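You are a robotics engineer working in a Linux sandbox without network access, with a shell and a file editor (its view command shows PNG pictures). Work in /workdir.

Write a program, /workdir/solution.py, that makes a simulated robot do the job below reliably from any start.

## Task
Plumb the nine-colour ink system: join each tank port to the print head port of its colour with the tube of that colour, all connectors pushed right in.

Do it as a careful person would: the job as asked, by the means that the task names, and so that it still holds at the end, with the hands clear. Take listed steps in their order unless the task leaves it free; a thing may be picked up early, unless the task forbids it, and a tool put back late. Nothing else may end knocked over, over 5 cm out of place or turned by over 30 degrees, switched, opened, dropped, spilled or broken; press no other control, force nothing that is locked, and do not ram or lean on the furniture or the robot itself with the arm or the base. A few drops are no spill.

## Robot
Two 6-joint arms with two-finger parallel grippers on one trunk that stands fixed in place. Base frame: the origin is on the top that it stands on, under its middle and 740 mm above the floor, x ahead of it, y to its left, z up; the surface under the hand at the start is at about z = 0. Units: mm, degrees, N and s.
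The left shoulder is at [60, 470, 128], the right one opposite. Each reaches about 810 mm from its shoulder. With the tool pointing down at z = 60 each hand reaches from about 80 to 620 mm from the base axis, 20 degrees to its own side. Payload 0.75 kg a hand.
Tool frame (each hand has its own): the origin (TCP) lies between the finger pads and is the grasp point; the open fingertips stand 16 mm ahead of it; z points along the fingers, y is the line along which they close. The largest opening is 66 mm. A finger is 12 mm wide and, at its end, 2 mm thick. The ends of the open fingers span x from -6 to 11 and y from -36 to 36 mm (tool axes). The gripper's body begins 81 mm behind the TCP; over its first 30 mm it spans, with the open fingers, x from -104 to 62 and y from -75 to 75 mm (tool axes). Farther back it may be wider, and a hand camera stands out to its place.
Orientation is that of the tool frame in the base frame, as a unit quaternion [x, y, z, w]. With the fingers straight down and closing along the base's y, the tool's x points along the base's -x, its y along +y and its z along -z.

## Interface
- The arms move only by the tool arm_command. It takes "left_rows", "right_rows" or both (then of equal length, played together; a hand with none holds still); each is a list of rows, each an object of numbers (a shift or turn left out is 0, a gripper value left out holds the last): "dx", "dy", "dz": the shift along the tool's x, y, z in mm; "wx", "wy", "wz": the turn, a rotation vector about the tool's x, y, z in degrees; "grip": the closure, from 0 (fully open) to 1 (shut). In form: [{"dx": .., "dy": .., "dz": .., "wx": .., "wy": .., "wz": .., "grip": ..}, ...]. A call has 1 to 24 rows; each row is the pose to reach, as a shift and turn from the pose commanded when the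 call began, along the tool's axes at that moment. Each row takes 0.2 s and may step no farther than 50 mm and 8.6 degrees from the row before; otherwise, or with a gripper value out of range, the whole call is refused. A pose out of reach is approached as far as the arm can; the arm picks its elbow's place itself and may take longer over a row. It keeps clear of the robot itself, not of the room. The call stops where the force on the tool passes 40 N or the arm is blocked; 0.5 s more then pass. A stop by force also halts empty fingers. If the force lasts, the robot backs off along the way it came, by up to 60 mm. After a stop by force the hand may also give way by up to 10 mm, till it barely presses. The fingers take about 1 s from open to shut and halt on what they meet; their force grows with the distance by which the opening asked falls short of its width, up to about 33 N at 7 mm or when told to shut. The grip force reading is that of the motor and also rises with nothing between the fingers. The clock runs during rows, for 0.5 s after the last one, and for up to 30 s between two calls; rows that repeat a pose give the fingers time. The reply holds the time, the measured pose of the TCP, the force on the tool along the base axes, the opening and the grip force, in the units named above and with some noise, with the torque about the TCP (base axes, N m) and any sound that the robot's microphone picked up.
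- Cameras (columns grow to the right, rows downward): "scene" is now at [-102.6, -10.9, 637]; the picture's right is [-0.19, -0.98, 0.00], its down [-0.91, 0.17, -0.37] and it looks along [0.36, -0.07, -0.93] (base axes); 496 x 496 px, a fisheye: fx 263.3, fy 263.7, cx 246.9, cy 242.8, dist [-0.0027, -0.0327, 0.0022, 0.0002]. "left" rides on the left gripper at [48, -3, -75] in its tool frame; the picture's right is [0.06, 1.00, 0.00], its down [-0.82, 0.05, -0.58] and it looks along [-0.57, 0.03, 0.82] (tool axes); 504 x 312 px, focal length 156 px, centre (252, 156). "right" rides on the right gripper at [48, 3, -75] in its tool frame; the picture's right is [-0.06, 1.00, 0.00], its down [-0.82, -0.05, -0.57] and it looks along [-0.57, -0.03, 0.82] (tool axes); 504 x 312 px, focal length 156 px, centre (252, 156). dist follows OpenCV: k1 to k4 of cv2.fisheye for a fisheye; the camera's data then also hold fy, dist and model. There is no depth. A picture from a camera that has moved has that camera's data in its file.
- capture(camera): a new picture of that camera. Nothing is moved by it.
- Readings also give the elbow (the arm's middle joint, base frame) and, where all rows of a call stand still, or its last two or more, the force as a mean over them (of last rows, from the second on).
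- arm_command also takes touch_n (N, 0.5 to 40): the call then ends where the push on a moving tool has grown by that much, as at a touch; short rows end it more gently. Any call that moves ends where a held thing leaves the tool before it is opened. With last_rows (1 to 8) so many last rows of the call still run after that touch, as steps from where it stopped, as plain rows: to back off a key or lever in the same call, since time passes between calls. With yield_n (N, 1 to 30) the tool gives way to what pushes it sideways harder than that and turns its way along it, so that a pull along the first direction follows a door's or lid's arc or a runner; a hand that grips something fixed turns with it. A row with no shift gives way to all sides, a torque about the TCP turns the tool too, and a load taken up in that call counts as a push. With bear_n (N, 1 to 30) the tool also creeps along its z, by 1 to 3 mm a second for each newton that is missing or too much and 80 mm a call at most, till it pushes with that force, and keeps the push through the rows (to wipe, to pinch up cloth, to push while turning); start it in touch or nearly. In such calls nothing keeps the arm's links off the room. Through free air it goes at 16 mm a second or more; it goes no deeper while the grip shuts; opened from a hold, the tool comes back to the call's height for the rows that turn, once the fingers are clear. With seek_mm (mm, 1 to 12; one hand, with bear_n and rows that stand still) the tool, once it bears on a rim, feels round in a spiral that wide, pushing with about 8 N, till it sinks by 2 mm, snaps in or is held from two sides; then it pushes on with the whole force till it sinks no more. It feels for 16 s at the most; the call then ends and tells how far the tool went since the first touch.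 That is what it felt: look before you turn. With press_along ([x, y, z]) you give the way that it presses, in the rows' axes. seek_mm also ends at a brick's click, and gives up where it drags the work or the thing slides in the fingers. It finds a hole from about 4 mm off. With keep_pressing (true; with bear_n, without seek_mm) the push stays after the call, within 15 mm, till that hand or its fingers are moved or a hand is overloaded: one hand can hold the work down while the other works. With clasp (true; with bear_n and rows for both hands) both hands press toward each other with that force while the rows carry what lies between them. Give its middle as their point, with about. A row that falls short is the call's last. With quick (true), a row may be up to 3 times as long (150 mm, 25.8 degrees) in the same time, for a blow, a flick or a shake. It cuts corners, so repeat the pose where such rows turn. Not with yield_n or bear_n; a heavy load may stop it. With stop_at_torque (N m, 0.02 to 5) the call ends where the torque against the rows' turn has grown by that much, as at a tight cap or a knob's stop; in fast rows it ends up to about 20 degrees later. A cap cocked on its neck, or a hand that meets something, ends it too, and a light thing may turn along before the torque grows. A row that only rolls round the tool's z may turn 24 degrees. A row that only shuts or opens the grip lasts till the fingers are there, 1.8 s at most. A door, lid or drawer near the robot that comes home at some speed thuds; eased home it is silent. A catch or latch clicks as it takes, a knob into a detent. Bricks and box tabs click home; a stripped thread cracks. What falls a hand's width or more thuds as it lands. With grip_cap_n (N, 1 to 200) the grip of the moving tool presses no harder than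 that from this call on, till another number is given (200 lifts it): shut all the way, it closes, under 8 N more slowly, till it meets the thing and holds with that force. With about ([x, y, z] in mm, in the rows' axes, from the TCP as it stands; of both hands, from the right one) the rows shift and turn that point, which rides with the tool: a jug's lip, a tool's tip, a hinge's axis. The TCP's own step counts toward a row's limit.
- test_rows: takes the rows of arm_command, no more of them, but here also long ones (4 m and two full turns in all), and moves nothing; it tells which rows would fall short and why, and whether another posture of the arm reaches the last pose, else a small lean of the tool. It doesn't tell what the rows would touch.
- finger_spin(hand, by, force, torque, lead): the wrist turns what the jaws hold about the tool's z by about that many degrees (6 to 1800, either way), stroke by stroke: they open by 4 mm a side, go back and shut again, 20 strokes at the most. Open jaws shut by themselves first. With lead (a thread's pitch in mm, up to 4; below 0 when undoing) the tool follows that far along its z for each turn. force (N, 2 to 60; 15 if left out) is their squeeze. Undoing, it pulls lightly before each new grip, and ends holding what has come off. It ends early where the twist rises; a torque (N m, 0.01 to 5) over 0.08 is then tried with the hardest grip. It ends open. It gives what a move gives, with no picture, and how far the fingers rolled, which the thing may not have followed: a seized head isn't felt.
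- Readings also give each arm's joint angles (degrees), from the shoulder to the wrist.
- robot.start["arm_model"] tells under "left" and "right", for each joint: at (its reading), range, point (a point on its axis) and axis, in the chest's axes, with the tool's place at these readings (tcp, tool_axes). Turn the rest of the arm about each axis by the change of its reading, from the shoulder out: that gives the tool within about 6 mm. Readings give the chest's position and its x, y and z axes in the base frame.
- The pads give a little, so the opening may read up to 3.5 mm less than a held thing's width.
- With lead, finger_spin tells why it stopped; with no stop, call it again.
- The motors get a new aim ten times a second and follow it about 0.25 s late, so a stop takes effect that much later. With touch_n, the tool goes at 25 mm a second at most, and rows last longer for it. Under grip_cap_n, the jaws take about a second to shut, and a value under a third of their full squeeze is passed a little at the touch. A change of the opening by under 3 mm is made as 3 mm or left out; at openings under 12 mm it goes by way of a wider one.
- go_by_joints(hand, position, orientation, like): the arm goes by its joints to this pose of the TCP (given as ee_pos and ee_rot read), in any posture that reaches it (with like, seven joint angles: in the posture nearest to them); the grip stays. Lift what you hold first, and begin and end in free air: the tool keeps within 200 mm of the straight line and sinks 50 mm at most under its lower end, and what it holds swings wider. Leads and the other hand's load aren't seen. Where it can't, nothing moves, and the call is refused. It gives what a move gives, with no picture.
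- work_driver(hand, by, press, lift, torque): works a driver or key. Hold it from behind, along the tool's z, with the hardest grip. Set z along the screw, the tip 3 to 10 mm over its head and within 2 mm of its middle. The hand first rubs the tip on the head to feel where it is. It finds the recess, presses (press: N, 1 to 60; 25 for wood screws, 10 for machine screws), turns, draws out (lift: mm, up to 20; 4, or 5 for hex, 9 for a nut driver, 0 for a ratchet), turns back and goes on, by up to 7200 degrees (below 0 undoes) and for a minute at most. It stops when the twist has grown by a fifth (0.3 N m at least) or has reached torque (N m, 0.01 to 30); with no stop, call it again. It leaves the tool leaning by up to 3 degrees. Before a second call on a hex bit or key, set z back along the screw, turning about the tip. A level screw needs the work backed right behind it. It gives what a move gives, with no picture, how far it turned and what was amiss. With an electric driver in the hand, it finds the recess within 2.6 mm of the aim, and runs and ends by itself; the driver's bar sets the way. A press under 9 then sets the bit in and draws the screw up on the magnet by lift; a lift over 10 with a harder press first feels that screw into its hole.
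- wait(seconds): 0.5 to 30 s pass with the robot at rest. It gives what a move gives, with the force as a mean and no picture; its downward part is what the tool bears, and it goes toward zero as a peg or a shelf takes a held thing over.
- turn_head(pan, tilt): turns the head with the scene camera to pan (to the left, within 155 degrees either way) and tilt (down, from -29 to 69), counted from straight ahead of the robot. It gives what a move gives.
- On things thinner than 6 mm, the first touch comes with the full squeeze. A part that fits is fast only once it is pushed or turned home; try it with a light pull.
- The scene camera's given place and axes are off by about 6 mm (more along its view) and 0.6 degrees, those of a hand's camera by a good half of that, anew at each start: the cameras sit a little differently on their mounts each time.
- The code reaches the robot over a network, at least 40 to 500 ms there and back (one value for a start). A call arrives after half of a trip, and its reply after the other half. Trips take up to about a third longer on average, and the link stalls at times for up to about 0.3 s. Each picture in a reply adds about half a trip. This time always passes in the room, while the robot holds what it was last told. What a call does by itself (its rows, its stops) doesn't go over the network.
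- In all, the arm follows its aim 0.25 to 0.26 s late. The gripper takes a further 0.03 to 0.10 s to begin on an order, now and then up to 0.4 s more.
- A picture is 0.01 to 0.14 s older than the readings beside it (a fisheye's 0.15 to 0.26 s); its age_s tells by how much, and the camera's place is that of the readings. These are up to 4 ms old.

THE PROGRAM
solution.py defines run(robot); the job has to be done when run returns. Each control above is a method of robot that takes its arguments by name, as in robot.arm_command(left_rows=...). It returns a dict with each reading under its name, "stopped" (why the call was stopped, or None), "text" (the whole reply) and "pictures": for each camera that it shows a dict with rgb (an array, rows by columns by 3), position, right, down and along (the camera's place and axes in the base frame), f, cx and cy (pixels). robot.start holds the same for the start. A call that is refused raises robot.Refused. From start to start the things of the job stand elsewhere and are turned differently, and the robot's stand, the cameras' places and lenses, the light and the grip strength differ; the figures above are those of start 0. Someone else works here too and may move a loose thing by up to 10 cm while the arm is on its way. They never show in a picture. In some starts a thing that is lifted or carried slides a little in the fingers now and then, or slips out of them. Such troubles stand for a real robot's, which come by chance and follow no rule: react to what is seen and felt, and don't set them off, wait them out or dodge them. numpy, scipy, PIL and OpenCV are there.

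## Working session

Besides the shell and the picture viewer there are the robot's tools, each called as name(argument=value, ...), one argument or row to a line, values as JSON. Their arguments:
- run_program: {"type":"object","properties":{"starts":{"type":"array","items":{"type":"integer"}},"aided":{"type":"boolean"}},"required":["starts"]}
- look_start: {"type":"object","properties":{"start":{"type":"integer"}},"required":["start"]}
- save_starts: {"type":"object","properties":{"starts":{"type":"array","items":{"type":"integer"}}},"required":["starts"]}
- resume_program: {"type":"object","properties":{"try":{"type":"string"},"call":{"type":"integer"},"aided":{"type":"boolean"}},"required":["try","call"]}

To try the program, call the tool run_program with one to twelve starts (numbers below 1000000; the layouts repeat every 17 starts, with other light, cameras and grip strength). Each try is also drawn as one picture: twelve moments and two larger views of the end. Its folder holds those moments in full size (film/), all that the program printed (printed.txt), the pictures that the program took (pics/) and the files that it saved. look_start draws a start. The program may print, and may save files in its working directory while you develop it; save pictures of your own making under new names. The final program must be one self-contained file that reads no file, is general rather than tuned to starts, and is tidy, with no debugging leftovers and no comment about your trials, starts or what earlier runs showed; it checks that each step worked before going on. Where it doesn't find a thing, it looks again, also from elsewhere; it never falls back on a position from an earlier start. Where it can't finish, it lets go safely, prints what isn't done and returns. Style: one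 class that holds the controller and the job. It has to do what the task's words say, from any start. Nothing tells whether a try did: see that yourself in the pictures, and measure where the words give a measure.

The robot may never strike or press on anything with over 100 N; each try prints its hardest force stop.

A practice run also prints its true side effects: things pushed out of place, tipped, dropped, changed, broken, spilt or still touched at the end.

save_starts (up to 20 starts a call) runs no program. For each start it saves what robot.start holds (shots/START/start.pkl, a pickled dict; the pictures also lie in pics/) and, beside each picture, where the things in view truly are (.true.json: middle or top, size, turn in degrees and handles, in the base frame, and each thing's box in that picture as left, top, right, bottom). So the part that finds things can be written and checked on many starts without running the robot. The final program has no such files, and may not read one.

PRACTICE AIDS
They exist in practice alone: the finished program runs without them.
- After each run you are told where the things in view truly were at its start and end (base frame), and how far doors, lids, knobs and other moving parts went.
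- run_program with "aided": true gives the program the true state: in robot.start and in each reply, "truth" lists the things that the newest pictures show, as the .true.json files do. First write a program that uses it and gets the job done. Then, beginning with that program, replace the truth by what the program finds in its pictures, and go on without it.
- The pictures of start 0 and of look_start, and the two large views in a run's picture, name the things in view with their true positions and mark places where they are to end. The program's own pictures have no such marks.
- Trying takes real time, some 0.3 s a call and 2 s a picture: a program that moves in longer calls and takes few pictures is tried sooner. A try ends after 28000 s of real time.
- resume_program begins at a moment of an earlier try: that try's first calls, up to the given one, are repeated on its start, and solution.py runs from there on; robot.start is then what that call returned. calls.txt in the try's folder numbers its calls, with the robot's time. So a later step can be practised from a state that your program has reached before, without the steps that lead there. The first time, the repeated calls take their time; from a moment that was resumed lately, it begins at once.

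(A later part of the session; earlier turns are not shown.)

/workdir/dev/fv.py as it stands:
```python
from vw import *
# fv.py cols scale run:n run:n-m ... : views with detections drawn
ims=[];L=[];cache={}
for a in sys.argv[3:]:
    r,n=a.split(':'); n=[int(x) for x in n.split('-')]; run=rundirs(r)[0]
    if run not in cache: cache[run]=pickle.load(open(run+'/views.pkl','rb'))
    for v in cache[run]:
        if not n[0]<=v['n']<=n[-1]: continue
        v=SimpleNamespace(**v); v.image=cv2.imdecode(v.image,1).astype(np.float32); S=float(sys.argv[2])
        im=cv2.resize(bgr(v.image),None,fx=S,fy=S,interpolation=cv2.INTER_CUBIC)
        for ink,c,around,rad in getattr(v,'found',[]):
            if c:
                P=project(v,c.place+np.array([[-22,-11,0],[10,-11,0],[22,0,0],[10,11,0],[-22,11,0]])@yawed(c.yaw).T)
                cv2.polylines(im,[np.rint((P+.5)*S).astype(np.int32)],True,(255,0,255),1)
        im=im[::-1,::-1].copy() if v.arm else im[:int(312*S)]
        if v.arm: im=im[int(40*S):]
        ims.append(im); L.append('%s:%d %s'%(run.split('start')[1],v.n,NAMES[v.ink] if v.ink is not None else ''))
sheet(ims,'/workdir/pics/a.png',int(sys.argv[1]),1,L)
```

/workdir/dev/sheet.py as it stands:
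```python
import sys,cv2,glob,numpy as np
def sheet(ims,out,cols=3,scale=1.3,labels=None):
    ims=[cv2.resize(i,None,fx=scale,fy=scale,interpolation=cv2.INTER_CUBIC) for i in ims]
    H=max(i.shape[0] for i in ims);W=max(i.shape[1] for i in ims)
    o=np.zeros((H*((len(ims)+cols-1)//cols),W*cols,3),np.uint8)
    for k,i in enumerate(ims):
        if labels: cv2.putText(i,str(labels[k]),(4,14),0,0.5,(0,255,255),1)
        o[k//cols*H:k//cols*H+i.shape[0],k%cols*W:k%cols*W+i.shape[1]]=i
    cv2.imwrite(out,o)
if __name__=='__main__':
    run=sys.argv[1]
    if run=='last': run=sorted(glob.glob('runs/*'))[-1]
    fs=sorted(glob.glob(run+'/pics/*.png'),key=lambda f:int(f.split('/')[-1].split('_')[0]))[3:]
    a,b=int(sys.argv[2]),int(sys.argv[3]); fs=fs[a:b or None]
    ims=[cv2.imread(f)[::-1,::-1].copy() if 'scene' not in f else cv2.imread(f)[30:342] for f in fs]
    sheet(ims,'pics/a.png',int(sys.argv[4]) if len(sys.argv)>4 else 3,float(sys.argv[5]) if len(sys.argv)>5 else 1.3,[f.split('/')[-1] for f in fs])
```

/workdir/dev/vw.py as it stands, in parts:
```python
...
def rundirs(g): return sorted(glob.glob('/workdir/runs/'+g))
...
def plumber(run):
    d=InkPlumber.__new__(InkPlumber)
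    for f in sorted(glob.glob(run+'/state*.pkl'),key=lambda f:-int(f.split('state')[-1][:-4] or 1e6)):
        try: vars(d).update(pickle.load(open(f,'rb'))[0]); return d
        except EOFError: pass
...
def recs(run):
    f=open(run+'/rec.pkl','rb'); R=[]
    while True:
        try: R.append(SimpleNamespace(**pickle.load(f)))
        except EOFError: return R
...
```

View /workdir/pics/a.png

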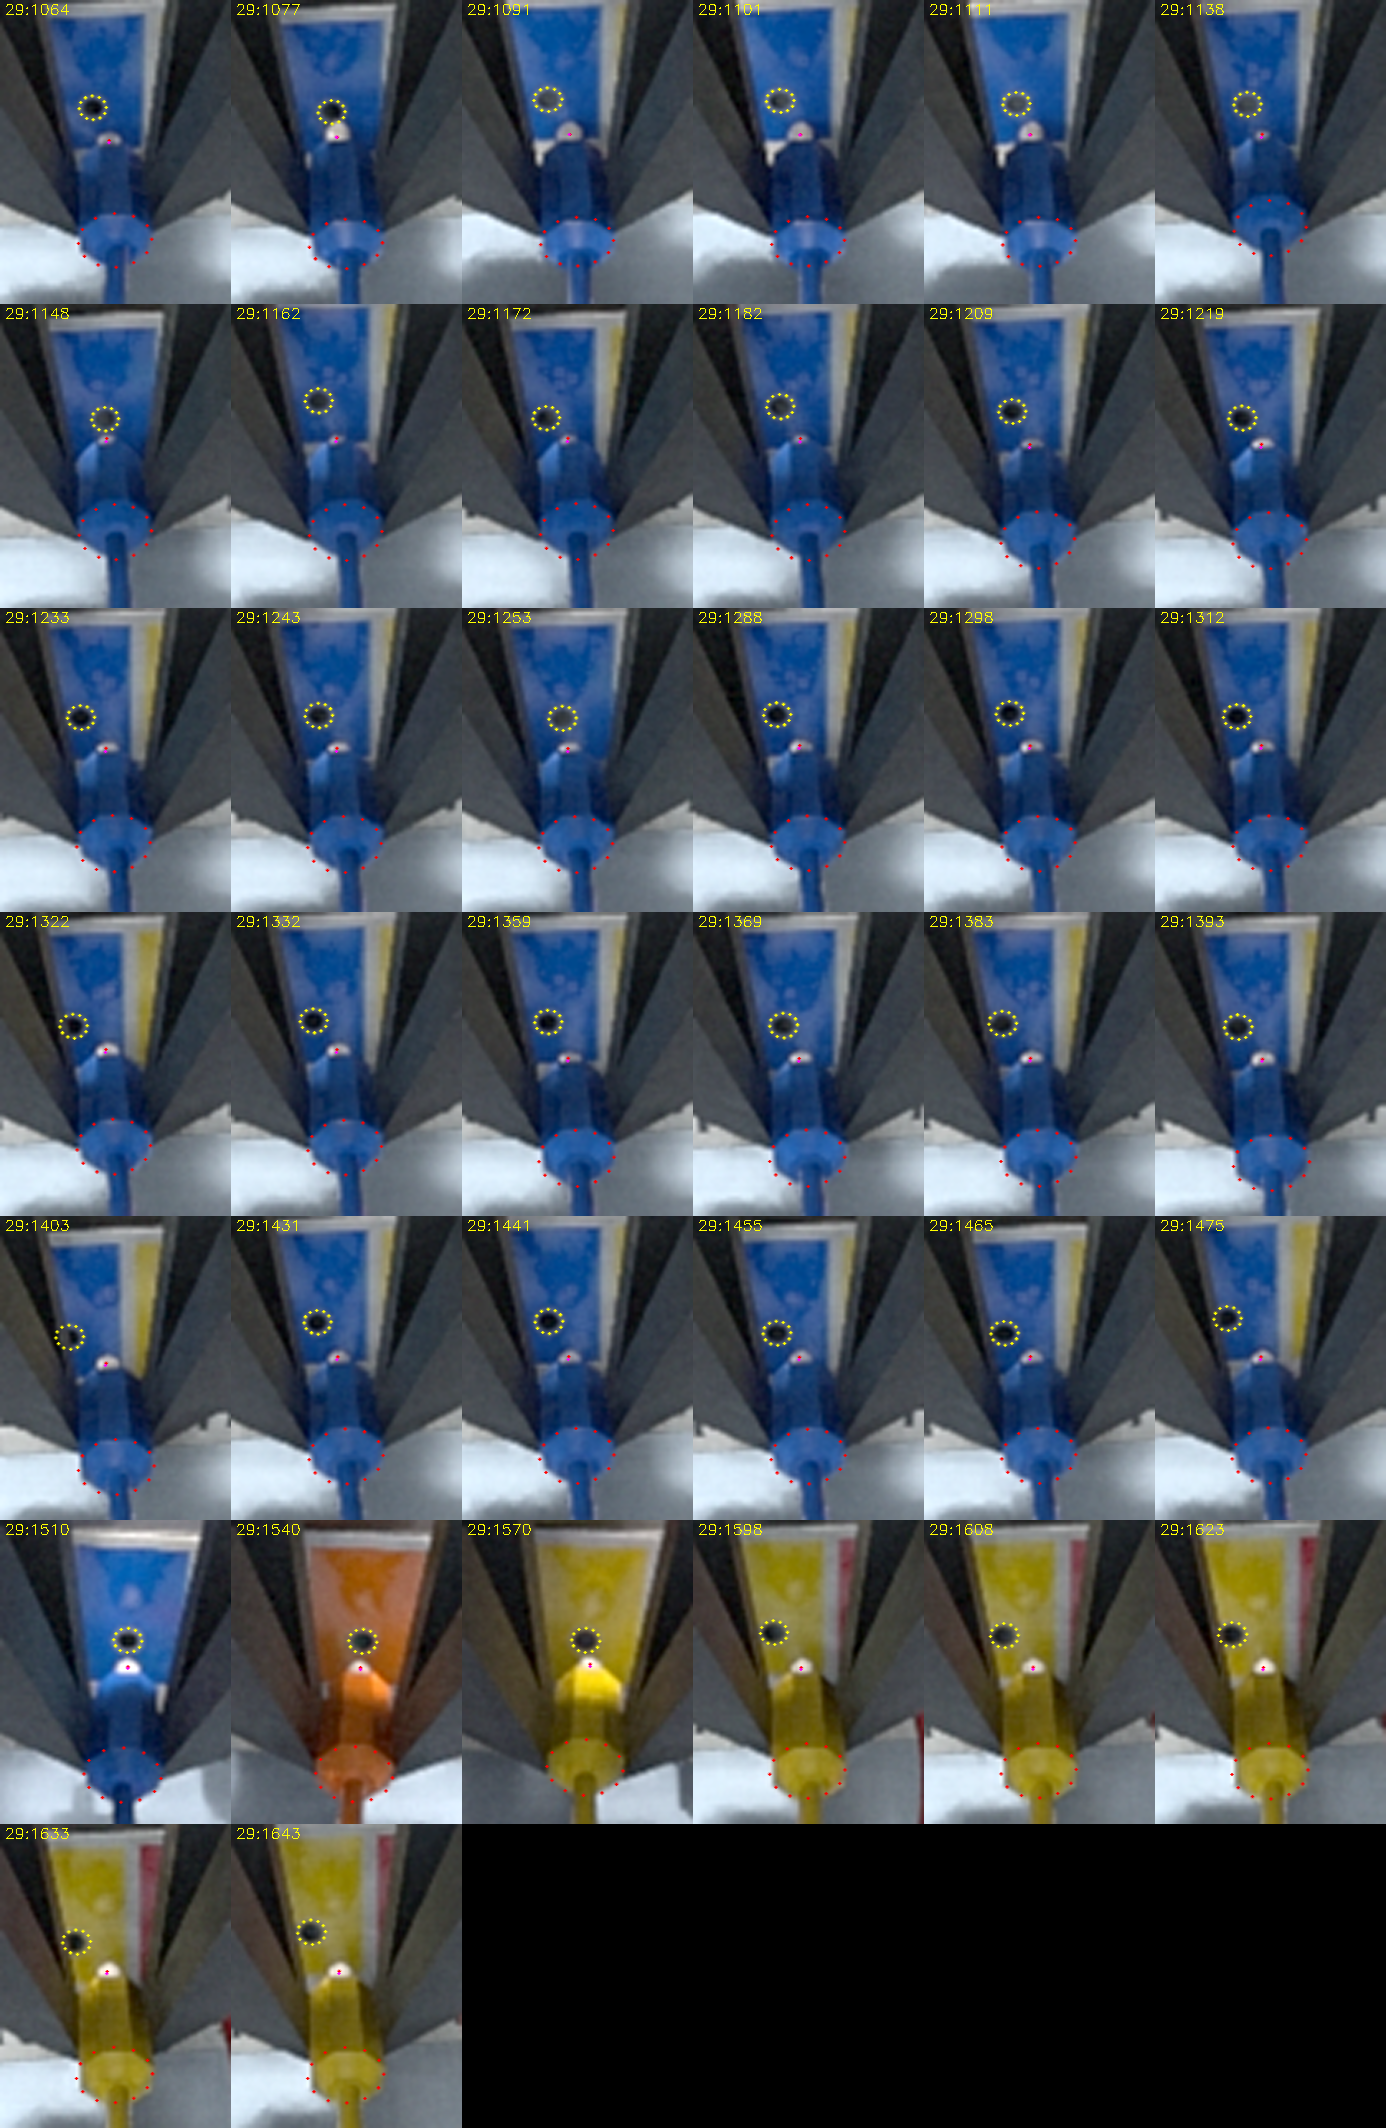

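```bash
cd /workdir/dev; grep -hE '^> [0-9]+ push (6|11) ' /workdir/runs/02[45]_start{22,25,33,31,19,30,18}/notes.txt 2>/dev/null | tr -d '[]' | awk '$5<1.5' | head -20; cat > t32.py <<'E'
from vw import *
np.set_printoptions(precision=2)
R=recs(rundirs('025_start29')[0])
for r in R:
    if 1286<=r.n<=1297: print(r.n,r.rows,'dq',np.degrees(r.q-r.q0),'aim-q',np.degrees(r.aim-r.q),r.W[:3])
print()
for run in rundirs('02[345]_*'):
    R=recs(run); out=[]
    d=plumber(run)
    for a in d.arms:
        X=[r for r in R if r.arm==a.name and not r.stopped and r.known and r.rows>2]
        dq=np.degrees([r.q-r.q0 for r in X]); e=np.degrees([r.aim-r.q for r in X])
        f=[(np.median(e[dq[:,j]>.4,j])-np.median(e[dq[:,j]<-.4,j]))/2 for j in range(6)]
        m=[(np.median(e[dq[:,j]>.4,j])+np.median(e[dq[:,j]<-.4,j]))/2 for j in range(6)]
        out+= [np.array(f),np.array(m)]
    print(run.split('/')[-1].ljust(12),*out)
E
python3 t32.py
```

```text
> 81 push 6  0.9 -0.9  0.7 -11.   -5.9  -1.  False
> 218 push 6  1.4 -0.2  0.7 -11.4  -5.6  -0.3 False
> 362 push 6  0.6  0.9 -2.9 -10.   -6.5  -2.8 False
> 392 push 6  -3.4   1.5 -25.1  3.3 14.3  1.7 False
> 393 push 11  -3.6   1.  -29.  -9.1  8.6 12.2 False
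> 1350 push 6 -3.1  2.9 -1.1 -18.1 -13.9   1.7 False
> 1351 push 11 -2.7  2.5 -1.6 -18.3  -5.5   2.8 False
> 207 push 6 1.1 0.5 0.1 -12.8  -9.6   0.1 False
> 359 push 6  0.7 -1.2 -1.4 -14.8  -5.5   4.2 False
> 360 push 11  0.6 -0.9 -1.9 -18.1  -2.2   7.4 False
1286 3 dq [-0.72  1.18 -1.81  0.05  0.22 -0.89] aim-q [-0.05  1.   -4.55  1.37  2.42 -1.31] [-6.2 -8.7  0.2]
1287 3 dq [-0.77  1.55 -3.62  0.64  1.66 -1.68] aim-q [-0.03  1.36 -5.23  1.32  2.75 -1.31] [-6.4 -7.9  0. ]
1289 3 dq [-0.69  1.08 -1.84  0.3   0.47 -0.92] aim-q [ 0.    1.21 -5.05  1.2   2.69 -1.19] [-6.7 -8.4 -0.9]
1290 3 dq [-0.39  0.59 -1.13  0.2   0.38 -0.62] aim-q [ 0.1   1.11 -4.81  1.13  2.61 -1.02] [-7.3 -8.1 -0.5]
1291 3 dq [-0.07  0.22 -0.39 -0.02  0.23 -0.13] aim-q [ 0.1   1.01 -4.64  1.18  2.45 -1.  ] [-7.  -8.  -1.1]
1292 3 dq [-0.21  0.53 -1.01  0.45  0.4  -0.53] aim-q [-0.04  1.07 -4.74  0.88  2.41 -1.  ] [-8.5 -9.2 -0.3]
1293 4 dq [-0.38 -0.    2.59 -0.59 -2.11  0.05] aim-q [-1.03 -0.35 -3.76  0.29  1.95 -0.53] [-1.   8.1  1.1]
1294 4 dq [-0.55 -0.08  3.21 -0.45 -3.1   0.45] aim-q [-1.76 -0.62 -3.95 -0.39  1.99 -0.35] [-5.4  9.8  1.2]
1295 1 dq [-0.09 -0.8   2.43 -1.22 -2.07  1.02] aim-q [ 0.09 -0.77 -2.78  1.12  2.01 -1.02] [6.3 9.3 2.6]
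1296 4 dq [ 3.17 -2.85 -1.57  0.79  5.08  1.97] aim-q [ 0.15 -0.91 -5.27  1.43  2.67 -1.08] [-0.1  0.4 -3.4]
1297 3 dq [-0.89  1.47 -2.45  0.65  0.71 -1.45] aim-q [-0.01  1.18 -4.98  1.12  2.62 -1.05] [-6.2 -8.3  0.2]

023_start0   [0.13 0.74 0.46 0.11 0.24 0.08] [-0.01 -0.84 -0.26 -0.21 -0.16  0.13] [0.11 0.83 0.33 0.07 0.03 0.08] [ 0.01 -1.1  -0.47 -0.11  0.03  0.01]
023_start11  [0.1  0.67 0.47 0.08 0.19 0.07] [-0.02 -0.69 -0.4  -0.14 -0.03  0.07] [0.12 0.94 0.43 0.1  0.2  0.14] [-0.02 -1.18 -0.45 -0.12 -0.06 -0.05]
023_start13  [0.14 0.75 0.42 0.05 0.2  0.05] [ 0.03 -0.78 -0.32 -0.08 -0.08  0.05] [0.13 1.07 0.46 0.1  0.1  0.13] [ 0.03 -1.23 -0.35 -0.14 -0.24  0.07]
023_start15  [0.12 0.81 0.43 0.13 0.21 0.17] [-0.1  -0.94 -0.27 -0.1  -0.2  -0.09] [0.11 0.89 0.43 0.1  0.24 0.12] [ 0.06 -1.61 -0.11 -0.1  -0.13  0.1 ]
023_start5   [0.08 0.56 0.46 0.08 0.22 0.12] [-0.03 -0.68 -0.5  -0.08  0.05  0.02] [0.15 0.97 0.35 0.15 0.1  0.06] [ 0.01 -1.19 -0.41 -0.17 -0.01  0.04]
023_start6   [0.13 0.62 0.43 0.14 0.19 0.2 ] [-0.08 -0.68 -0.34 -0.12 -0.13  0.08] [0.14 0.96 0.35 0.07 0.18 0.12] [ 0.02 -1.57 -0.6  -0.11  0.33  0.02]
023_start7   [0.05 0.64 0.43 0.09 0.22 0.05] [-0.14 -0.69 -0.4  -0.07  0.03 -0.18] [0.14 0.87 0.35 0.05 0.07 0.15] [-0.01 -1.24 -0.29 -0.06 -0.05  0.04]
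023_start9   [0.13 0.71 0.45 0.15 0.21 0.13] [-0.08 -1.09 -0.32 -0.16 -0.09  0.11] [0.13 0.96 0.45 0.07 0.22 0.12] [ 0.02 -1.11 -0.51 -0.08  0.12 -0.04]
024_start0   [0.12 0.58 0.46 0.12 0.21 0.09] [-0.04 -0.68 -0.39 -0.11 -0.03 -0.02] [0.13 0.86 0.48 0.1  0.15 0.09] [ 0.01 -0.97 -0.58 -0.15  0.06  0.05]
024_start15  [0.12 0.64 0.44 0.16 0.18 0.14] [-0.07 -0.7  -0.36 -0.09 -0.    0.02] [0.11 0.92 0.42 0.1  0.23 0.04] [-0.06 -1.23 -0.28 -0.07 -0.15  0.02]
024_start7   [0.1  0.71 0.42 0.09 0.25 0.07] [ 0.05 -0.83 -0.37 -0.04  0.03  0.04] [0.16 0.93 0.42 0.08 0.18 0.2 ] [-0.02 -1.17 -0.45 -0.07  0.02  0.01]
024_start9   [0.14 0.52 0.48 0.07 0.27 0.09] [ 0.03 -0.71 -0.34 -0.21 -0.06  0.15] [0.1  0.86 0.44 0.13 0.2  0.17] [-0.18 -0.85 -0.36 -0.02 -0.05 -0.42]
025_start18  [0.13 0.57 0.44 0.15 0.25 0.14] [-0.06 -0.65 -0.45 -0.12  0.02 -0.05] [0.09 0.87 0.41 0.11 0.18 0.13] [ 0.02 -1.02 -0.52 -0.01  0.04  0.03]
025_start19  [0.18 0.52 0.49 0.13 0.21 0.15] [-0.05 -0.63 -0.47 -0.08  0.07 -0.04] [0.19 0.92 0.44 0.18 0.13 0.21] [ 0.1  -1.27 -0.62 -0.1   0.27  0.11]
025_start20  [0.08 0.59 0.49 0.11 0.17 0.06] [-0.07 -0.6  -0.49 -0.13 -0.07  0.13] [0.13 0.89 0.37 0.1  0.13 0.13] [-0.1  -1.2  -0.38 -0.05  0.01 -0.15]
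025_start21  [0.12 0.6  0.45 0.08 0.28 0.11] [-0.01 -0.66 -0.29 -0.14 -0.1   0.07] [0.12 0.92 0.32 0.07 0.18 0.02] [ 0.02 -1.14 -0.37 -0.02 -0.01  0.07]
025_start22  [0.11 0.59 0.45 0.09 0.23 0.07] [-0.23 -0.93 -0.32 -0.07  0.09 -0.13] [0.13 0.71 0.37 0.09 0.12 0.16] [-0.04 -1.02 -0.41 -0.    0.13 -0.01]
025_start23  [0.06 0.6  0.38 0.1  0.17 0.17] [-0.07 -0.75 -0.35 -0.02 -0.04 -0.04] [0.15 1.02 0.38 0.15 0.29 0.09] [-0.06 -1.16 -0.43 -0.17 -0.07  0.09]
025_start25  [0.12 0.65 0.36 0.07 0.22 0.1 ] [ 0.04 -0.79 -0.35 -0.14  0.02  0.15] [0.14 0.76 0.48 0.1  0.21 0.18] [-0.01 -1.03 -0.46 -0.04 -0.01  0.06]
025_start27  [0.13 0.59 0.37 0.15 0.15 0.07] [-0.02 -0.61 -0.37 -0.16 -0.08  0.09] [0.09 0.86 0.41 0.08 0.14 0.18] [-0.06 -1.14 -0.52  0.02  0.04 -0.01]
025_start29  [0.26 0.68 0.37 0.04 0.18 0.18] [-0.24 -1.21 -0.49 -0.08  0.51 -0.18] [0.08 0.84 0.81 0.04 0.29 0.09] [ 0.22 -0.19 -2.72  0.5   1.38 -0.31]
025_start30  [0.15 0.7  0.41 0.09 0.18 0.09] [ 0.03 -0.78 -0.49 -0.07  0.16  0.06] [0.08 0.81 0.42 0.08 0.13 0.11] [ 0.05 -0.93 -0.46 -0.06  0.02  0.11]
025_start31  [0.14 0.7  0.35 0.15 0.2  0.17] [ 0.22 -0.56 -0.14 -0.24 -0.24  0.43] [0.14 0.67 0.42 0.1  0.24 0.1 ] [-0.13 -1.46 -0.22  0.36 -0.14 -0.32]
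025_start33  [0.11 0.65 0.43 0.13 0.22 0.1 ] [ 0.05 -0.76 -0.44 -0.18  0.01  0.07] [0.15 0.85 0.4  0.16 0.11 0.19] [-0.11 -1.37 -0.49  0.02  0.08  0.01]
```

```bash
cd /workdir/dev; grep -vE 'sight' /workdir/runs/025_start29/notes.txt | awk '/^#23 /{p=1} /^#58 /{p=0} p' | cut -c1-250
```

```text
#23 arm_command {'left_rows': 9} t 37.9 real 4.2 
    left at [398.2 391.  200.7] err [-1.8  1.   0.7] [ 0.1 -0.   0. ] F [-7.3  1.7 -3.1] w 24.4 way [-1  1 -1 -1  1 -1] trim [0. 0. 0.]
#24 capture {'camera': 'left'} t None real 1.1 
#25 arm_command {'left_rows': 8} t 41.3 real 2.4 
    left at [270.9 393.  201.8] err [0.9 3.  1.8] [-0.  -0.4 -0.1] F [ 5.4 -1.5  1.3] w 24.4 way [ 1 -1  1 -1  1  1] trim [0. 0. 0.]
#26 capture {'camera': 'left'} t None real 0.7 
#27 arm_command {'left_rows': 8} t 44.8 real 2.7 
    left at [139.2 388.5 200.2] err [-0.8 -1.5  0.2] [ 0.1 -0.2 -0.1] F [ 3.7 -2.2  4. ] w 24.4 way [ 1 -1  1 -1  1  1] trim [0. 0. 0.]
#28 capture {'camera': 'left'} t None real 1.3 
#29 go_by_joints {'hand': 'right', 'position': [300.69991164263763, -469.90021267829843, 326.3999109178019], 'orientation': [0.0, 1.0, 0.0, 0.0]} t 46.6 real 1.4 
#30 arm_command {'right_rows': 13} t 49.9 real 2.7 
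    right at [ 326.2 -116.3  127.4] err [-1.8 -0.3 -2.6] [ 0.1  0.2 -0.1] F [-4.1 -6.  -1.6] w 66.1 way [ 1  1 -1 -1 -1  1] trim [0. 0. 0.]
#31 capture {'camera': 'right'} t None real 1.3 
#32 arm_command {'right_rows': 5} t 52.8 real 2.7 
    right at [ 386.4 -151.3   90.6] err [-0.7 -1.1  0.6] [ 0.1 -0.  -0.2] F [0.2 0.9 2.8] w 66.1 way [-1  1  1  1 -1 -1] trim [0. 0. 0.]
#33 capture {'camera': 'right'} t None real 0.8 
#34 arm_command {'right_rows': 5} t 55.0 real 1.9 
    right at [404.7 -78.2  81.1] err [-1.1  0.5  1.1] [ 0.5 -0.1  0.1] F [-3.2 -3.9  0.4] w 66.1 way [-1  1 -1  1 -1 -1] trim [0. 0. 0.]
#35 capture {'camera': 'right'} t None real 3.0 
#36 arm_command {'right_rows': 8} t 58.0 real 3.0 
    right at [394.8 -97.7  80.9] err [-1.3 -1.1  0.9] [-0.1  0.2  0. ] F [-5.4 -5.6 -0.3] w 66.1 way [-1  1 -1  1  1 -1] trim [0. 0. 0.]
#37 capture {'camera': 'right'} t None real 1.0 
#38 arm_command {'right_rows': 13} t 62.0 real 2.8 
    right at [ 401.6 -106.3   80.1] err [0.2 0.5 0.1] [-0.1 -0.1  0.2] F [-5.1 -7.9 -0.5] w 66.1 way [ 1  1 -1 -1  1  1] trim [0. 0. 0.]
#39 capture {'camera': 'right'} t None real 2.1 
#40 arm_command {'right_rows': 8} t 65.2 real 2.0 
    right at [ 380.3 -127.6   75.8] err [-0.2  0.2  0.8] [-0.   0.2  0.2] F [ 4.   5.8 -1.4] w 66.1 way [ 1 -1  1  1  1  1] trim [0. 0. 0.]
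#41 capture {'camera': 'right'} t None real 0.9 
#42 arm_command {'right_rows': 14} t 69.5 real 3.1 
    right at [ 424.4 -198.7   65.1] err [-0.6 -0.3  0.1] [ 0.  -0.2 -0.1] F [ 5.   5.6 -1.6] w 66.1 way [-1 -1  1  1 -1 -1] trim [0. 0. 0.]
#43 capture {'camera': 'right'} t None real 1.7 
#44 arm_command {'right_rows': 9} t 73.0 real 3.0 
    right at [425.7  41.6  64. ] err [ 0.5  0.3 -1. ] [-0.1  0.   0. ] F [-5.4 -7.5  0.6] w 66.1 way [ 1  1 -1  1  1  1] trim [0. 0. 0.]
#45 capture {'camera': 'right'} t None real 0.9 
#46 arm_command {'right_rows': 6} t 75.8 real 1.7 
    right at [360.7 -39.9 109.5] err [ 0.6 -1.  -0.5] [ 0.1 -0.  -0.1] F [ 6.2  9.4 -1.1] w 66.1 way [-1 -1  1  1  1 -1] trim [0. 0. 0.]
#47 capture {'camera': 'right'} t None real 1.8 
> 47 row [(4.51, '032648571'), (4.98, '103264857'), (4.57, '710326485')]
#48 arm_command {'right_rows': 9} t 81.2 real 4.3 
    right at [ 396.7 -191.8  204.5] err [-3.3 -1.8  4.5] [-0. -0. -0.] F [-0.1  1.1 -4.6] w 24.4 way [-1 -1 -1 -1  1 -1] trim [0. 0. 0.]
#49 capture {'camera': 'right'} t None real 2.0 
#50 arm_command {'right_rows': 8} t 84.6 real 3.3 
    right at [ 268.6 -188.9  202. ] err [-1.4  1.1  2. ] [ 0.1 -0.2  0.1] F [4.9 5.9 2.4] w 24.4 way [ 1 -1  1 -1 -1  1] trim [0. 0. 0.]
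#51 capture {'camera': 'right'} t None real 0.8 
#52 arm_command {'right_rows': 8} t 88.1 real 2.2 
    right at [ 139.7 -191.1  201.4] err [-0.3 -1.1  1.4] [ 0.3 -0.3 -0. ] F [2.3 5.5 1.1] w 24.4 way [ 1 -1  1 -1 -1  1] trim [0. 0. 0.]
#53 capture {'camera': 'right'} t None real 1.6 
#54 test_rows {'left_rows': 2} t None real 1.1 every row is in reach
#55 test_rows {'left_rows': 2} t None real 0.5 every row is in reach
#56 test_rows {'left_rows': 2} t None real 0.4 every row is in reach
#57 test_rows {'right_rows': 2} t None real 0.4 every row is in reach
> 57 plan 2.44 0.13
> 57 ===== left teal t 88.1
```

```bash
cd /workdir/dev; python3 fv.py 3 1.3 025_start29:111 025_start29:147 025_start29:193 025_start29:235 025_start29:269 025_start29:303 025_start29:355 025_start29:400 025_start29:445
```

```text
(no output)
```

View /workdir/pics/a.png

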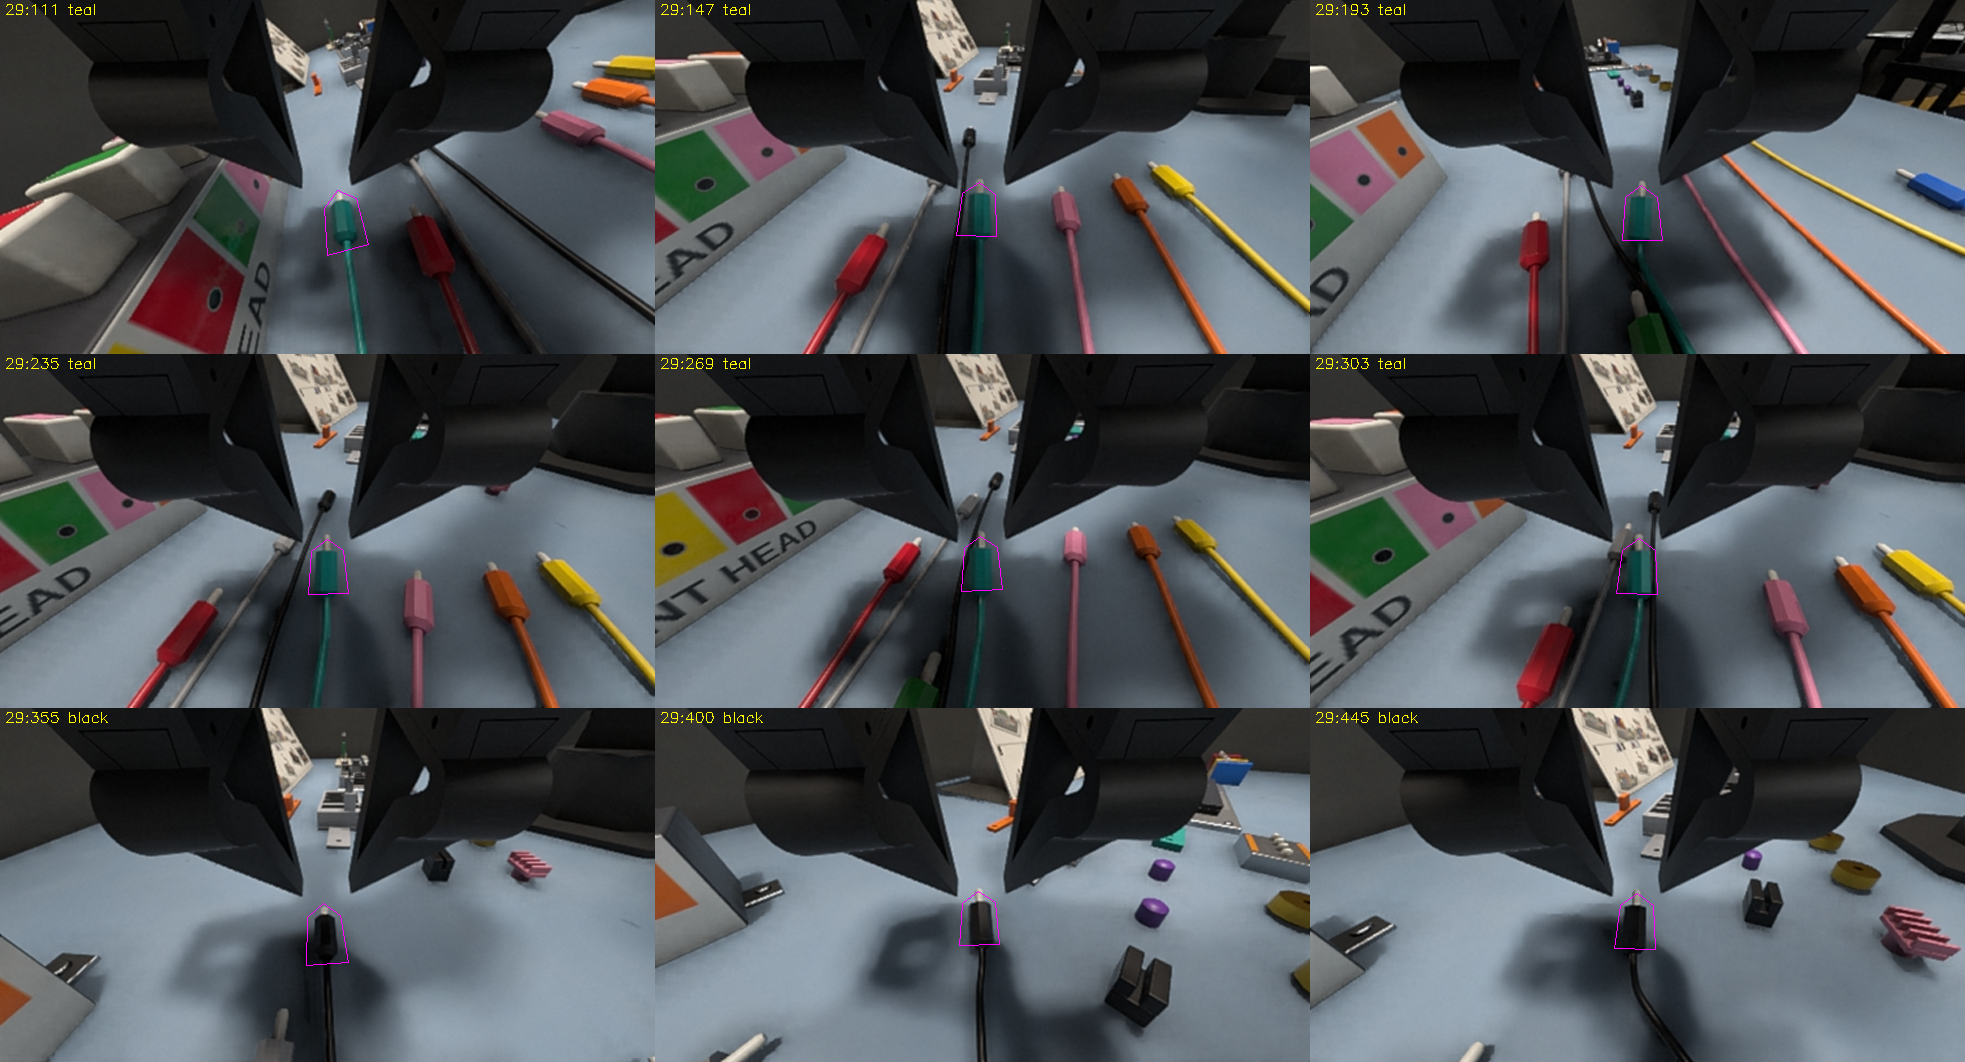

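```bash
cd /workdir/dev; python3 fv.py 3 1.3 025_start19:180 025_start19:183 025_start22:312 025_start22:330 025_start22:348 025_start22:436 025_start22:439 025_start22:602 025_start22:624 025_start29:541 025_start29:722 025_start29:740
```

```text
(no output)
```

View /workdir/pics/a.png

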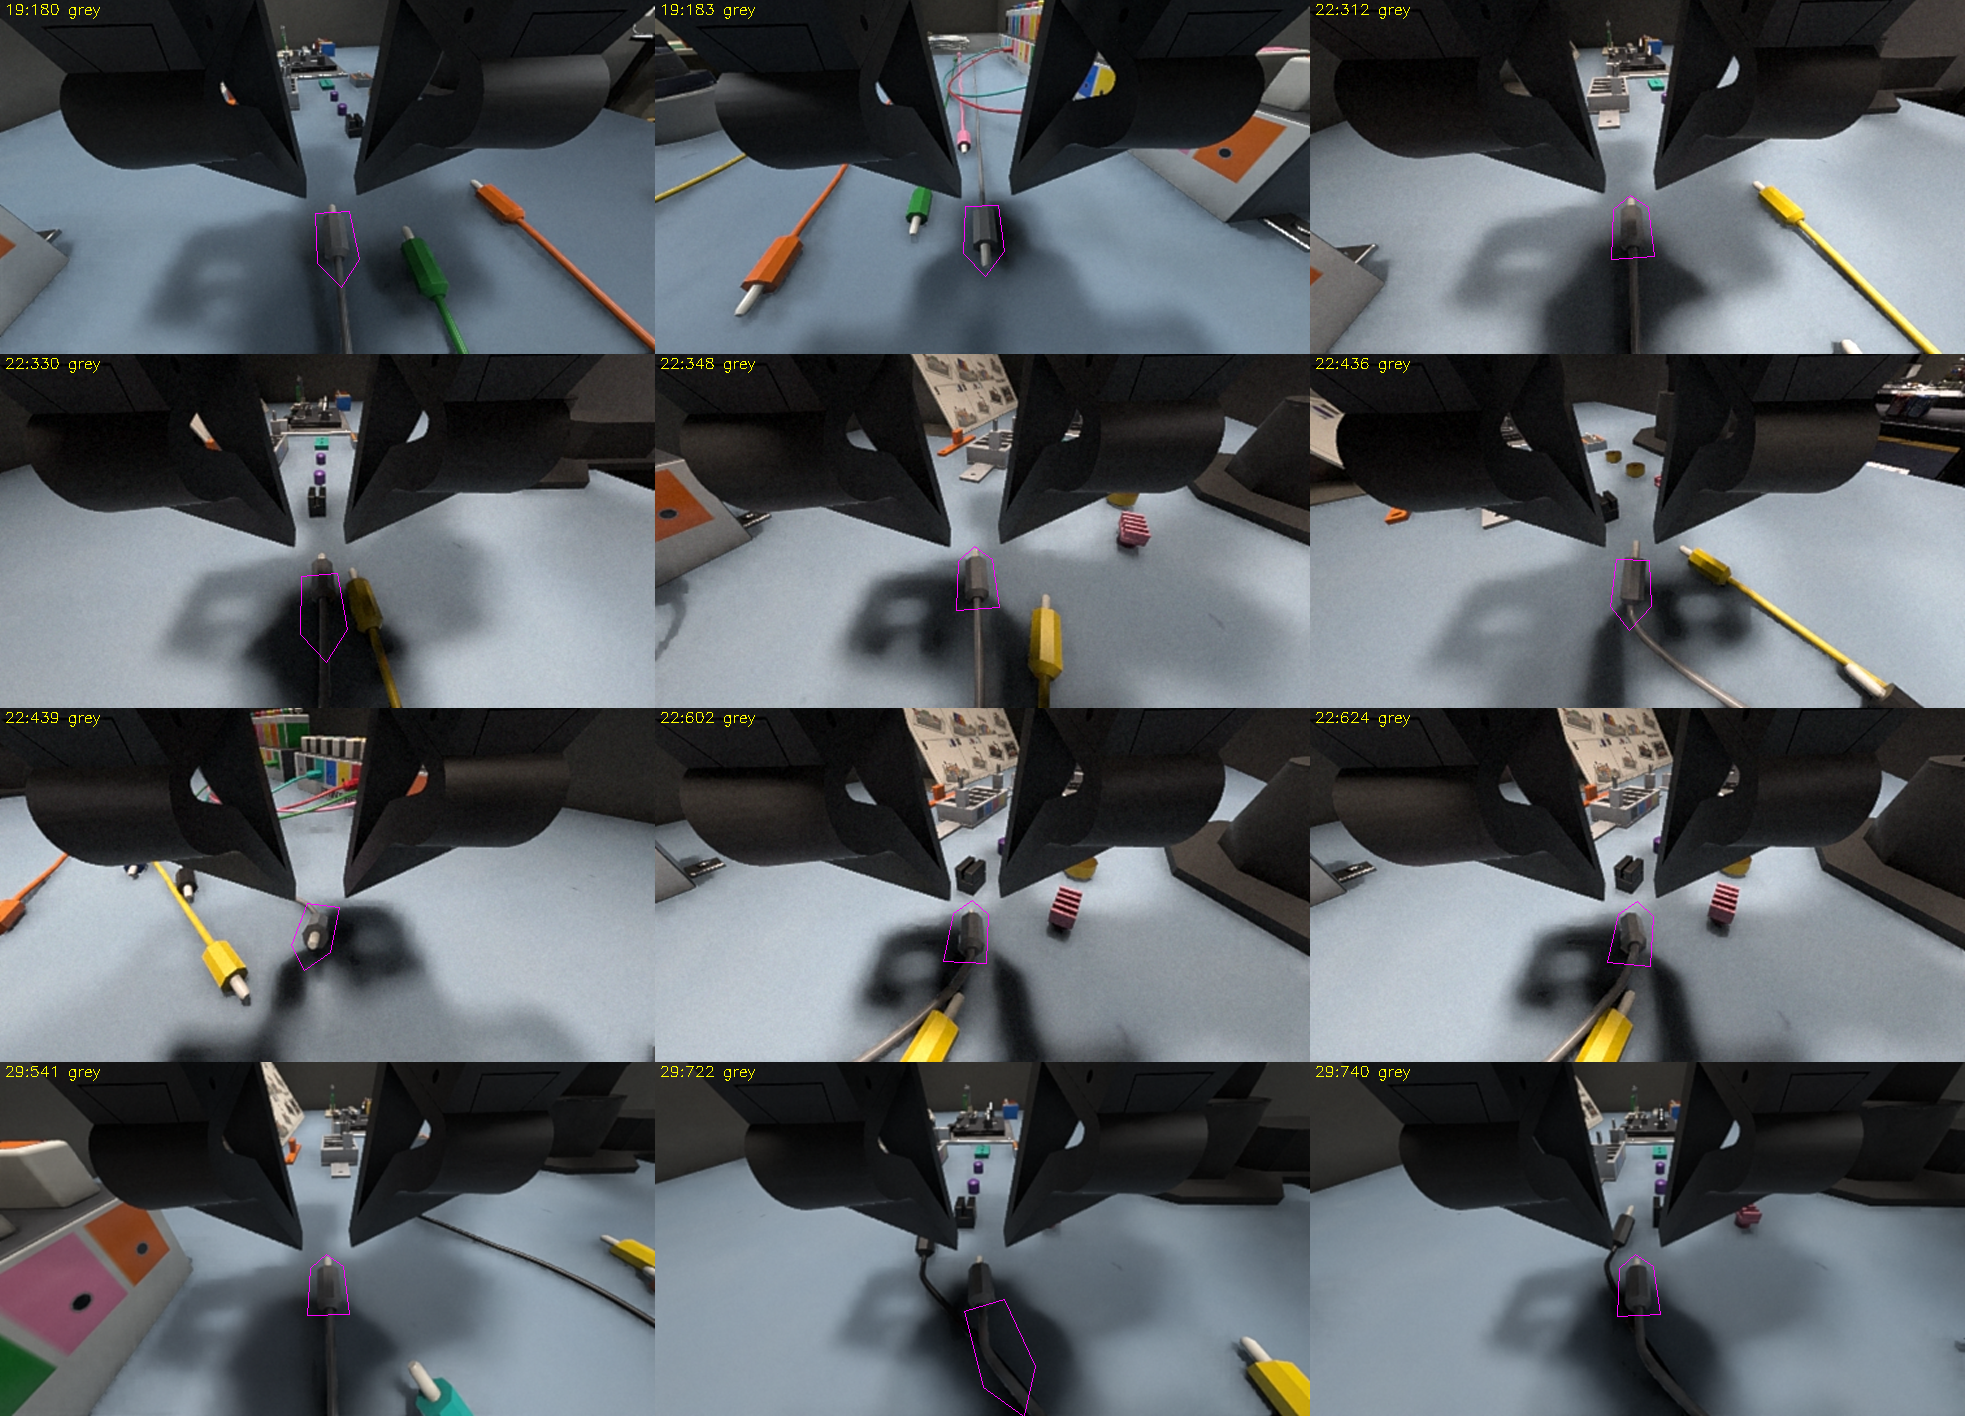

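```bash
cd /workdir/dev; grep -E '^> ' /workdir/runs/025_start19/notes.txt | awk '$2>=428 && $2<=482' | cut -c1-100 | tr '\n' ';'; python3 fv.py 3 1.3 025_start19:430-436 025_start19:452-454 025_start19:587-591 025_start22:1166-1170 025_start22:1188 025_start29:2063-2065
```

```text
> 428 plan 0.25 0.07;> 428 ===== left grey t 587.0;> 432 found 200 0.54 489 575 -96;> 434 found 200 0.57 523 582 -97;> 436 found 200 0.37 377 543 -115;> 438 found 200 0.35 249 545 -114;> 440 found 200 0.72 364 165 75;> 442 found 200 0.80 363 159 76;> 444 found 200 0.31 95 374 -144;> 446 found 200 0.33 339 547 -79;> 448 found 200 0.60 365 617 64;> 450 found 200 0.45 93 370 -85;> 452 found 200 0.83 360 151 -105;> 454 found 30 0.13 372 191 75;> 456 found 200 0.76 395 319 75;> 458 found 200 0.55 517 572 -100;> 460 found 200 0.34 378 544 7;> 462 found 200 0.36 248 545 -115;> 464 found 200 0.75 360 150 -105;> 466 found 200 0.80 362 158 76;> 468 found 200 0.29 149 426 53;> 470 found 200 0.36 492 618 66;> 472 found 200 0.60 363 620 64;> 474 found 200 0.53 313 540 -154;> 476 found 200 0.84 359 148 73;> 480 shift 178 [307.  -19.3  95.6] [180, 0] 0.8 [280. 180.];> 482 tube [310.  -19.  101.6] 0.78;
```

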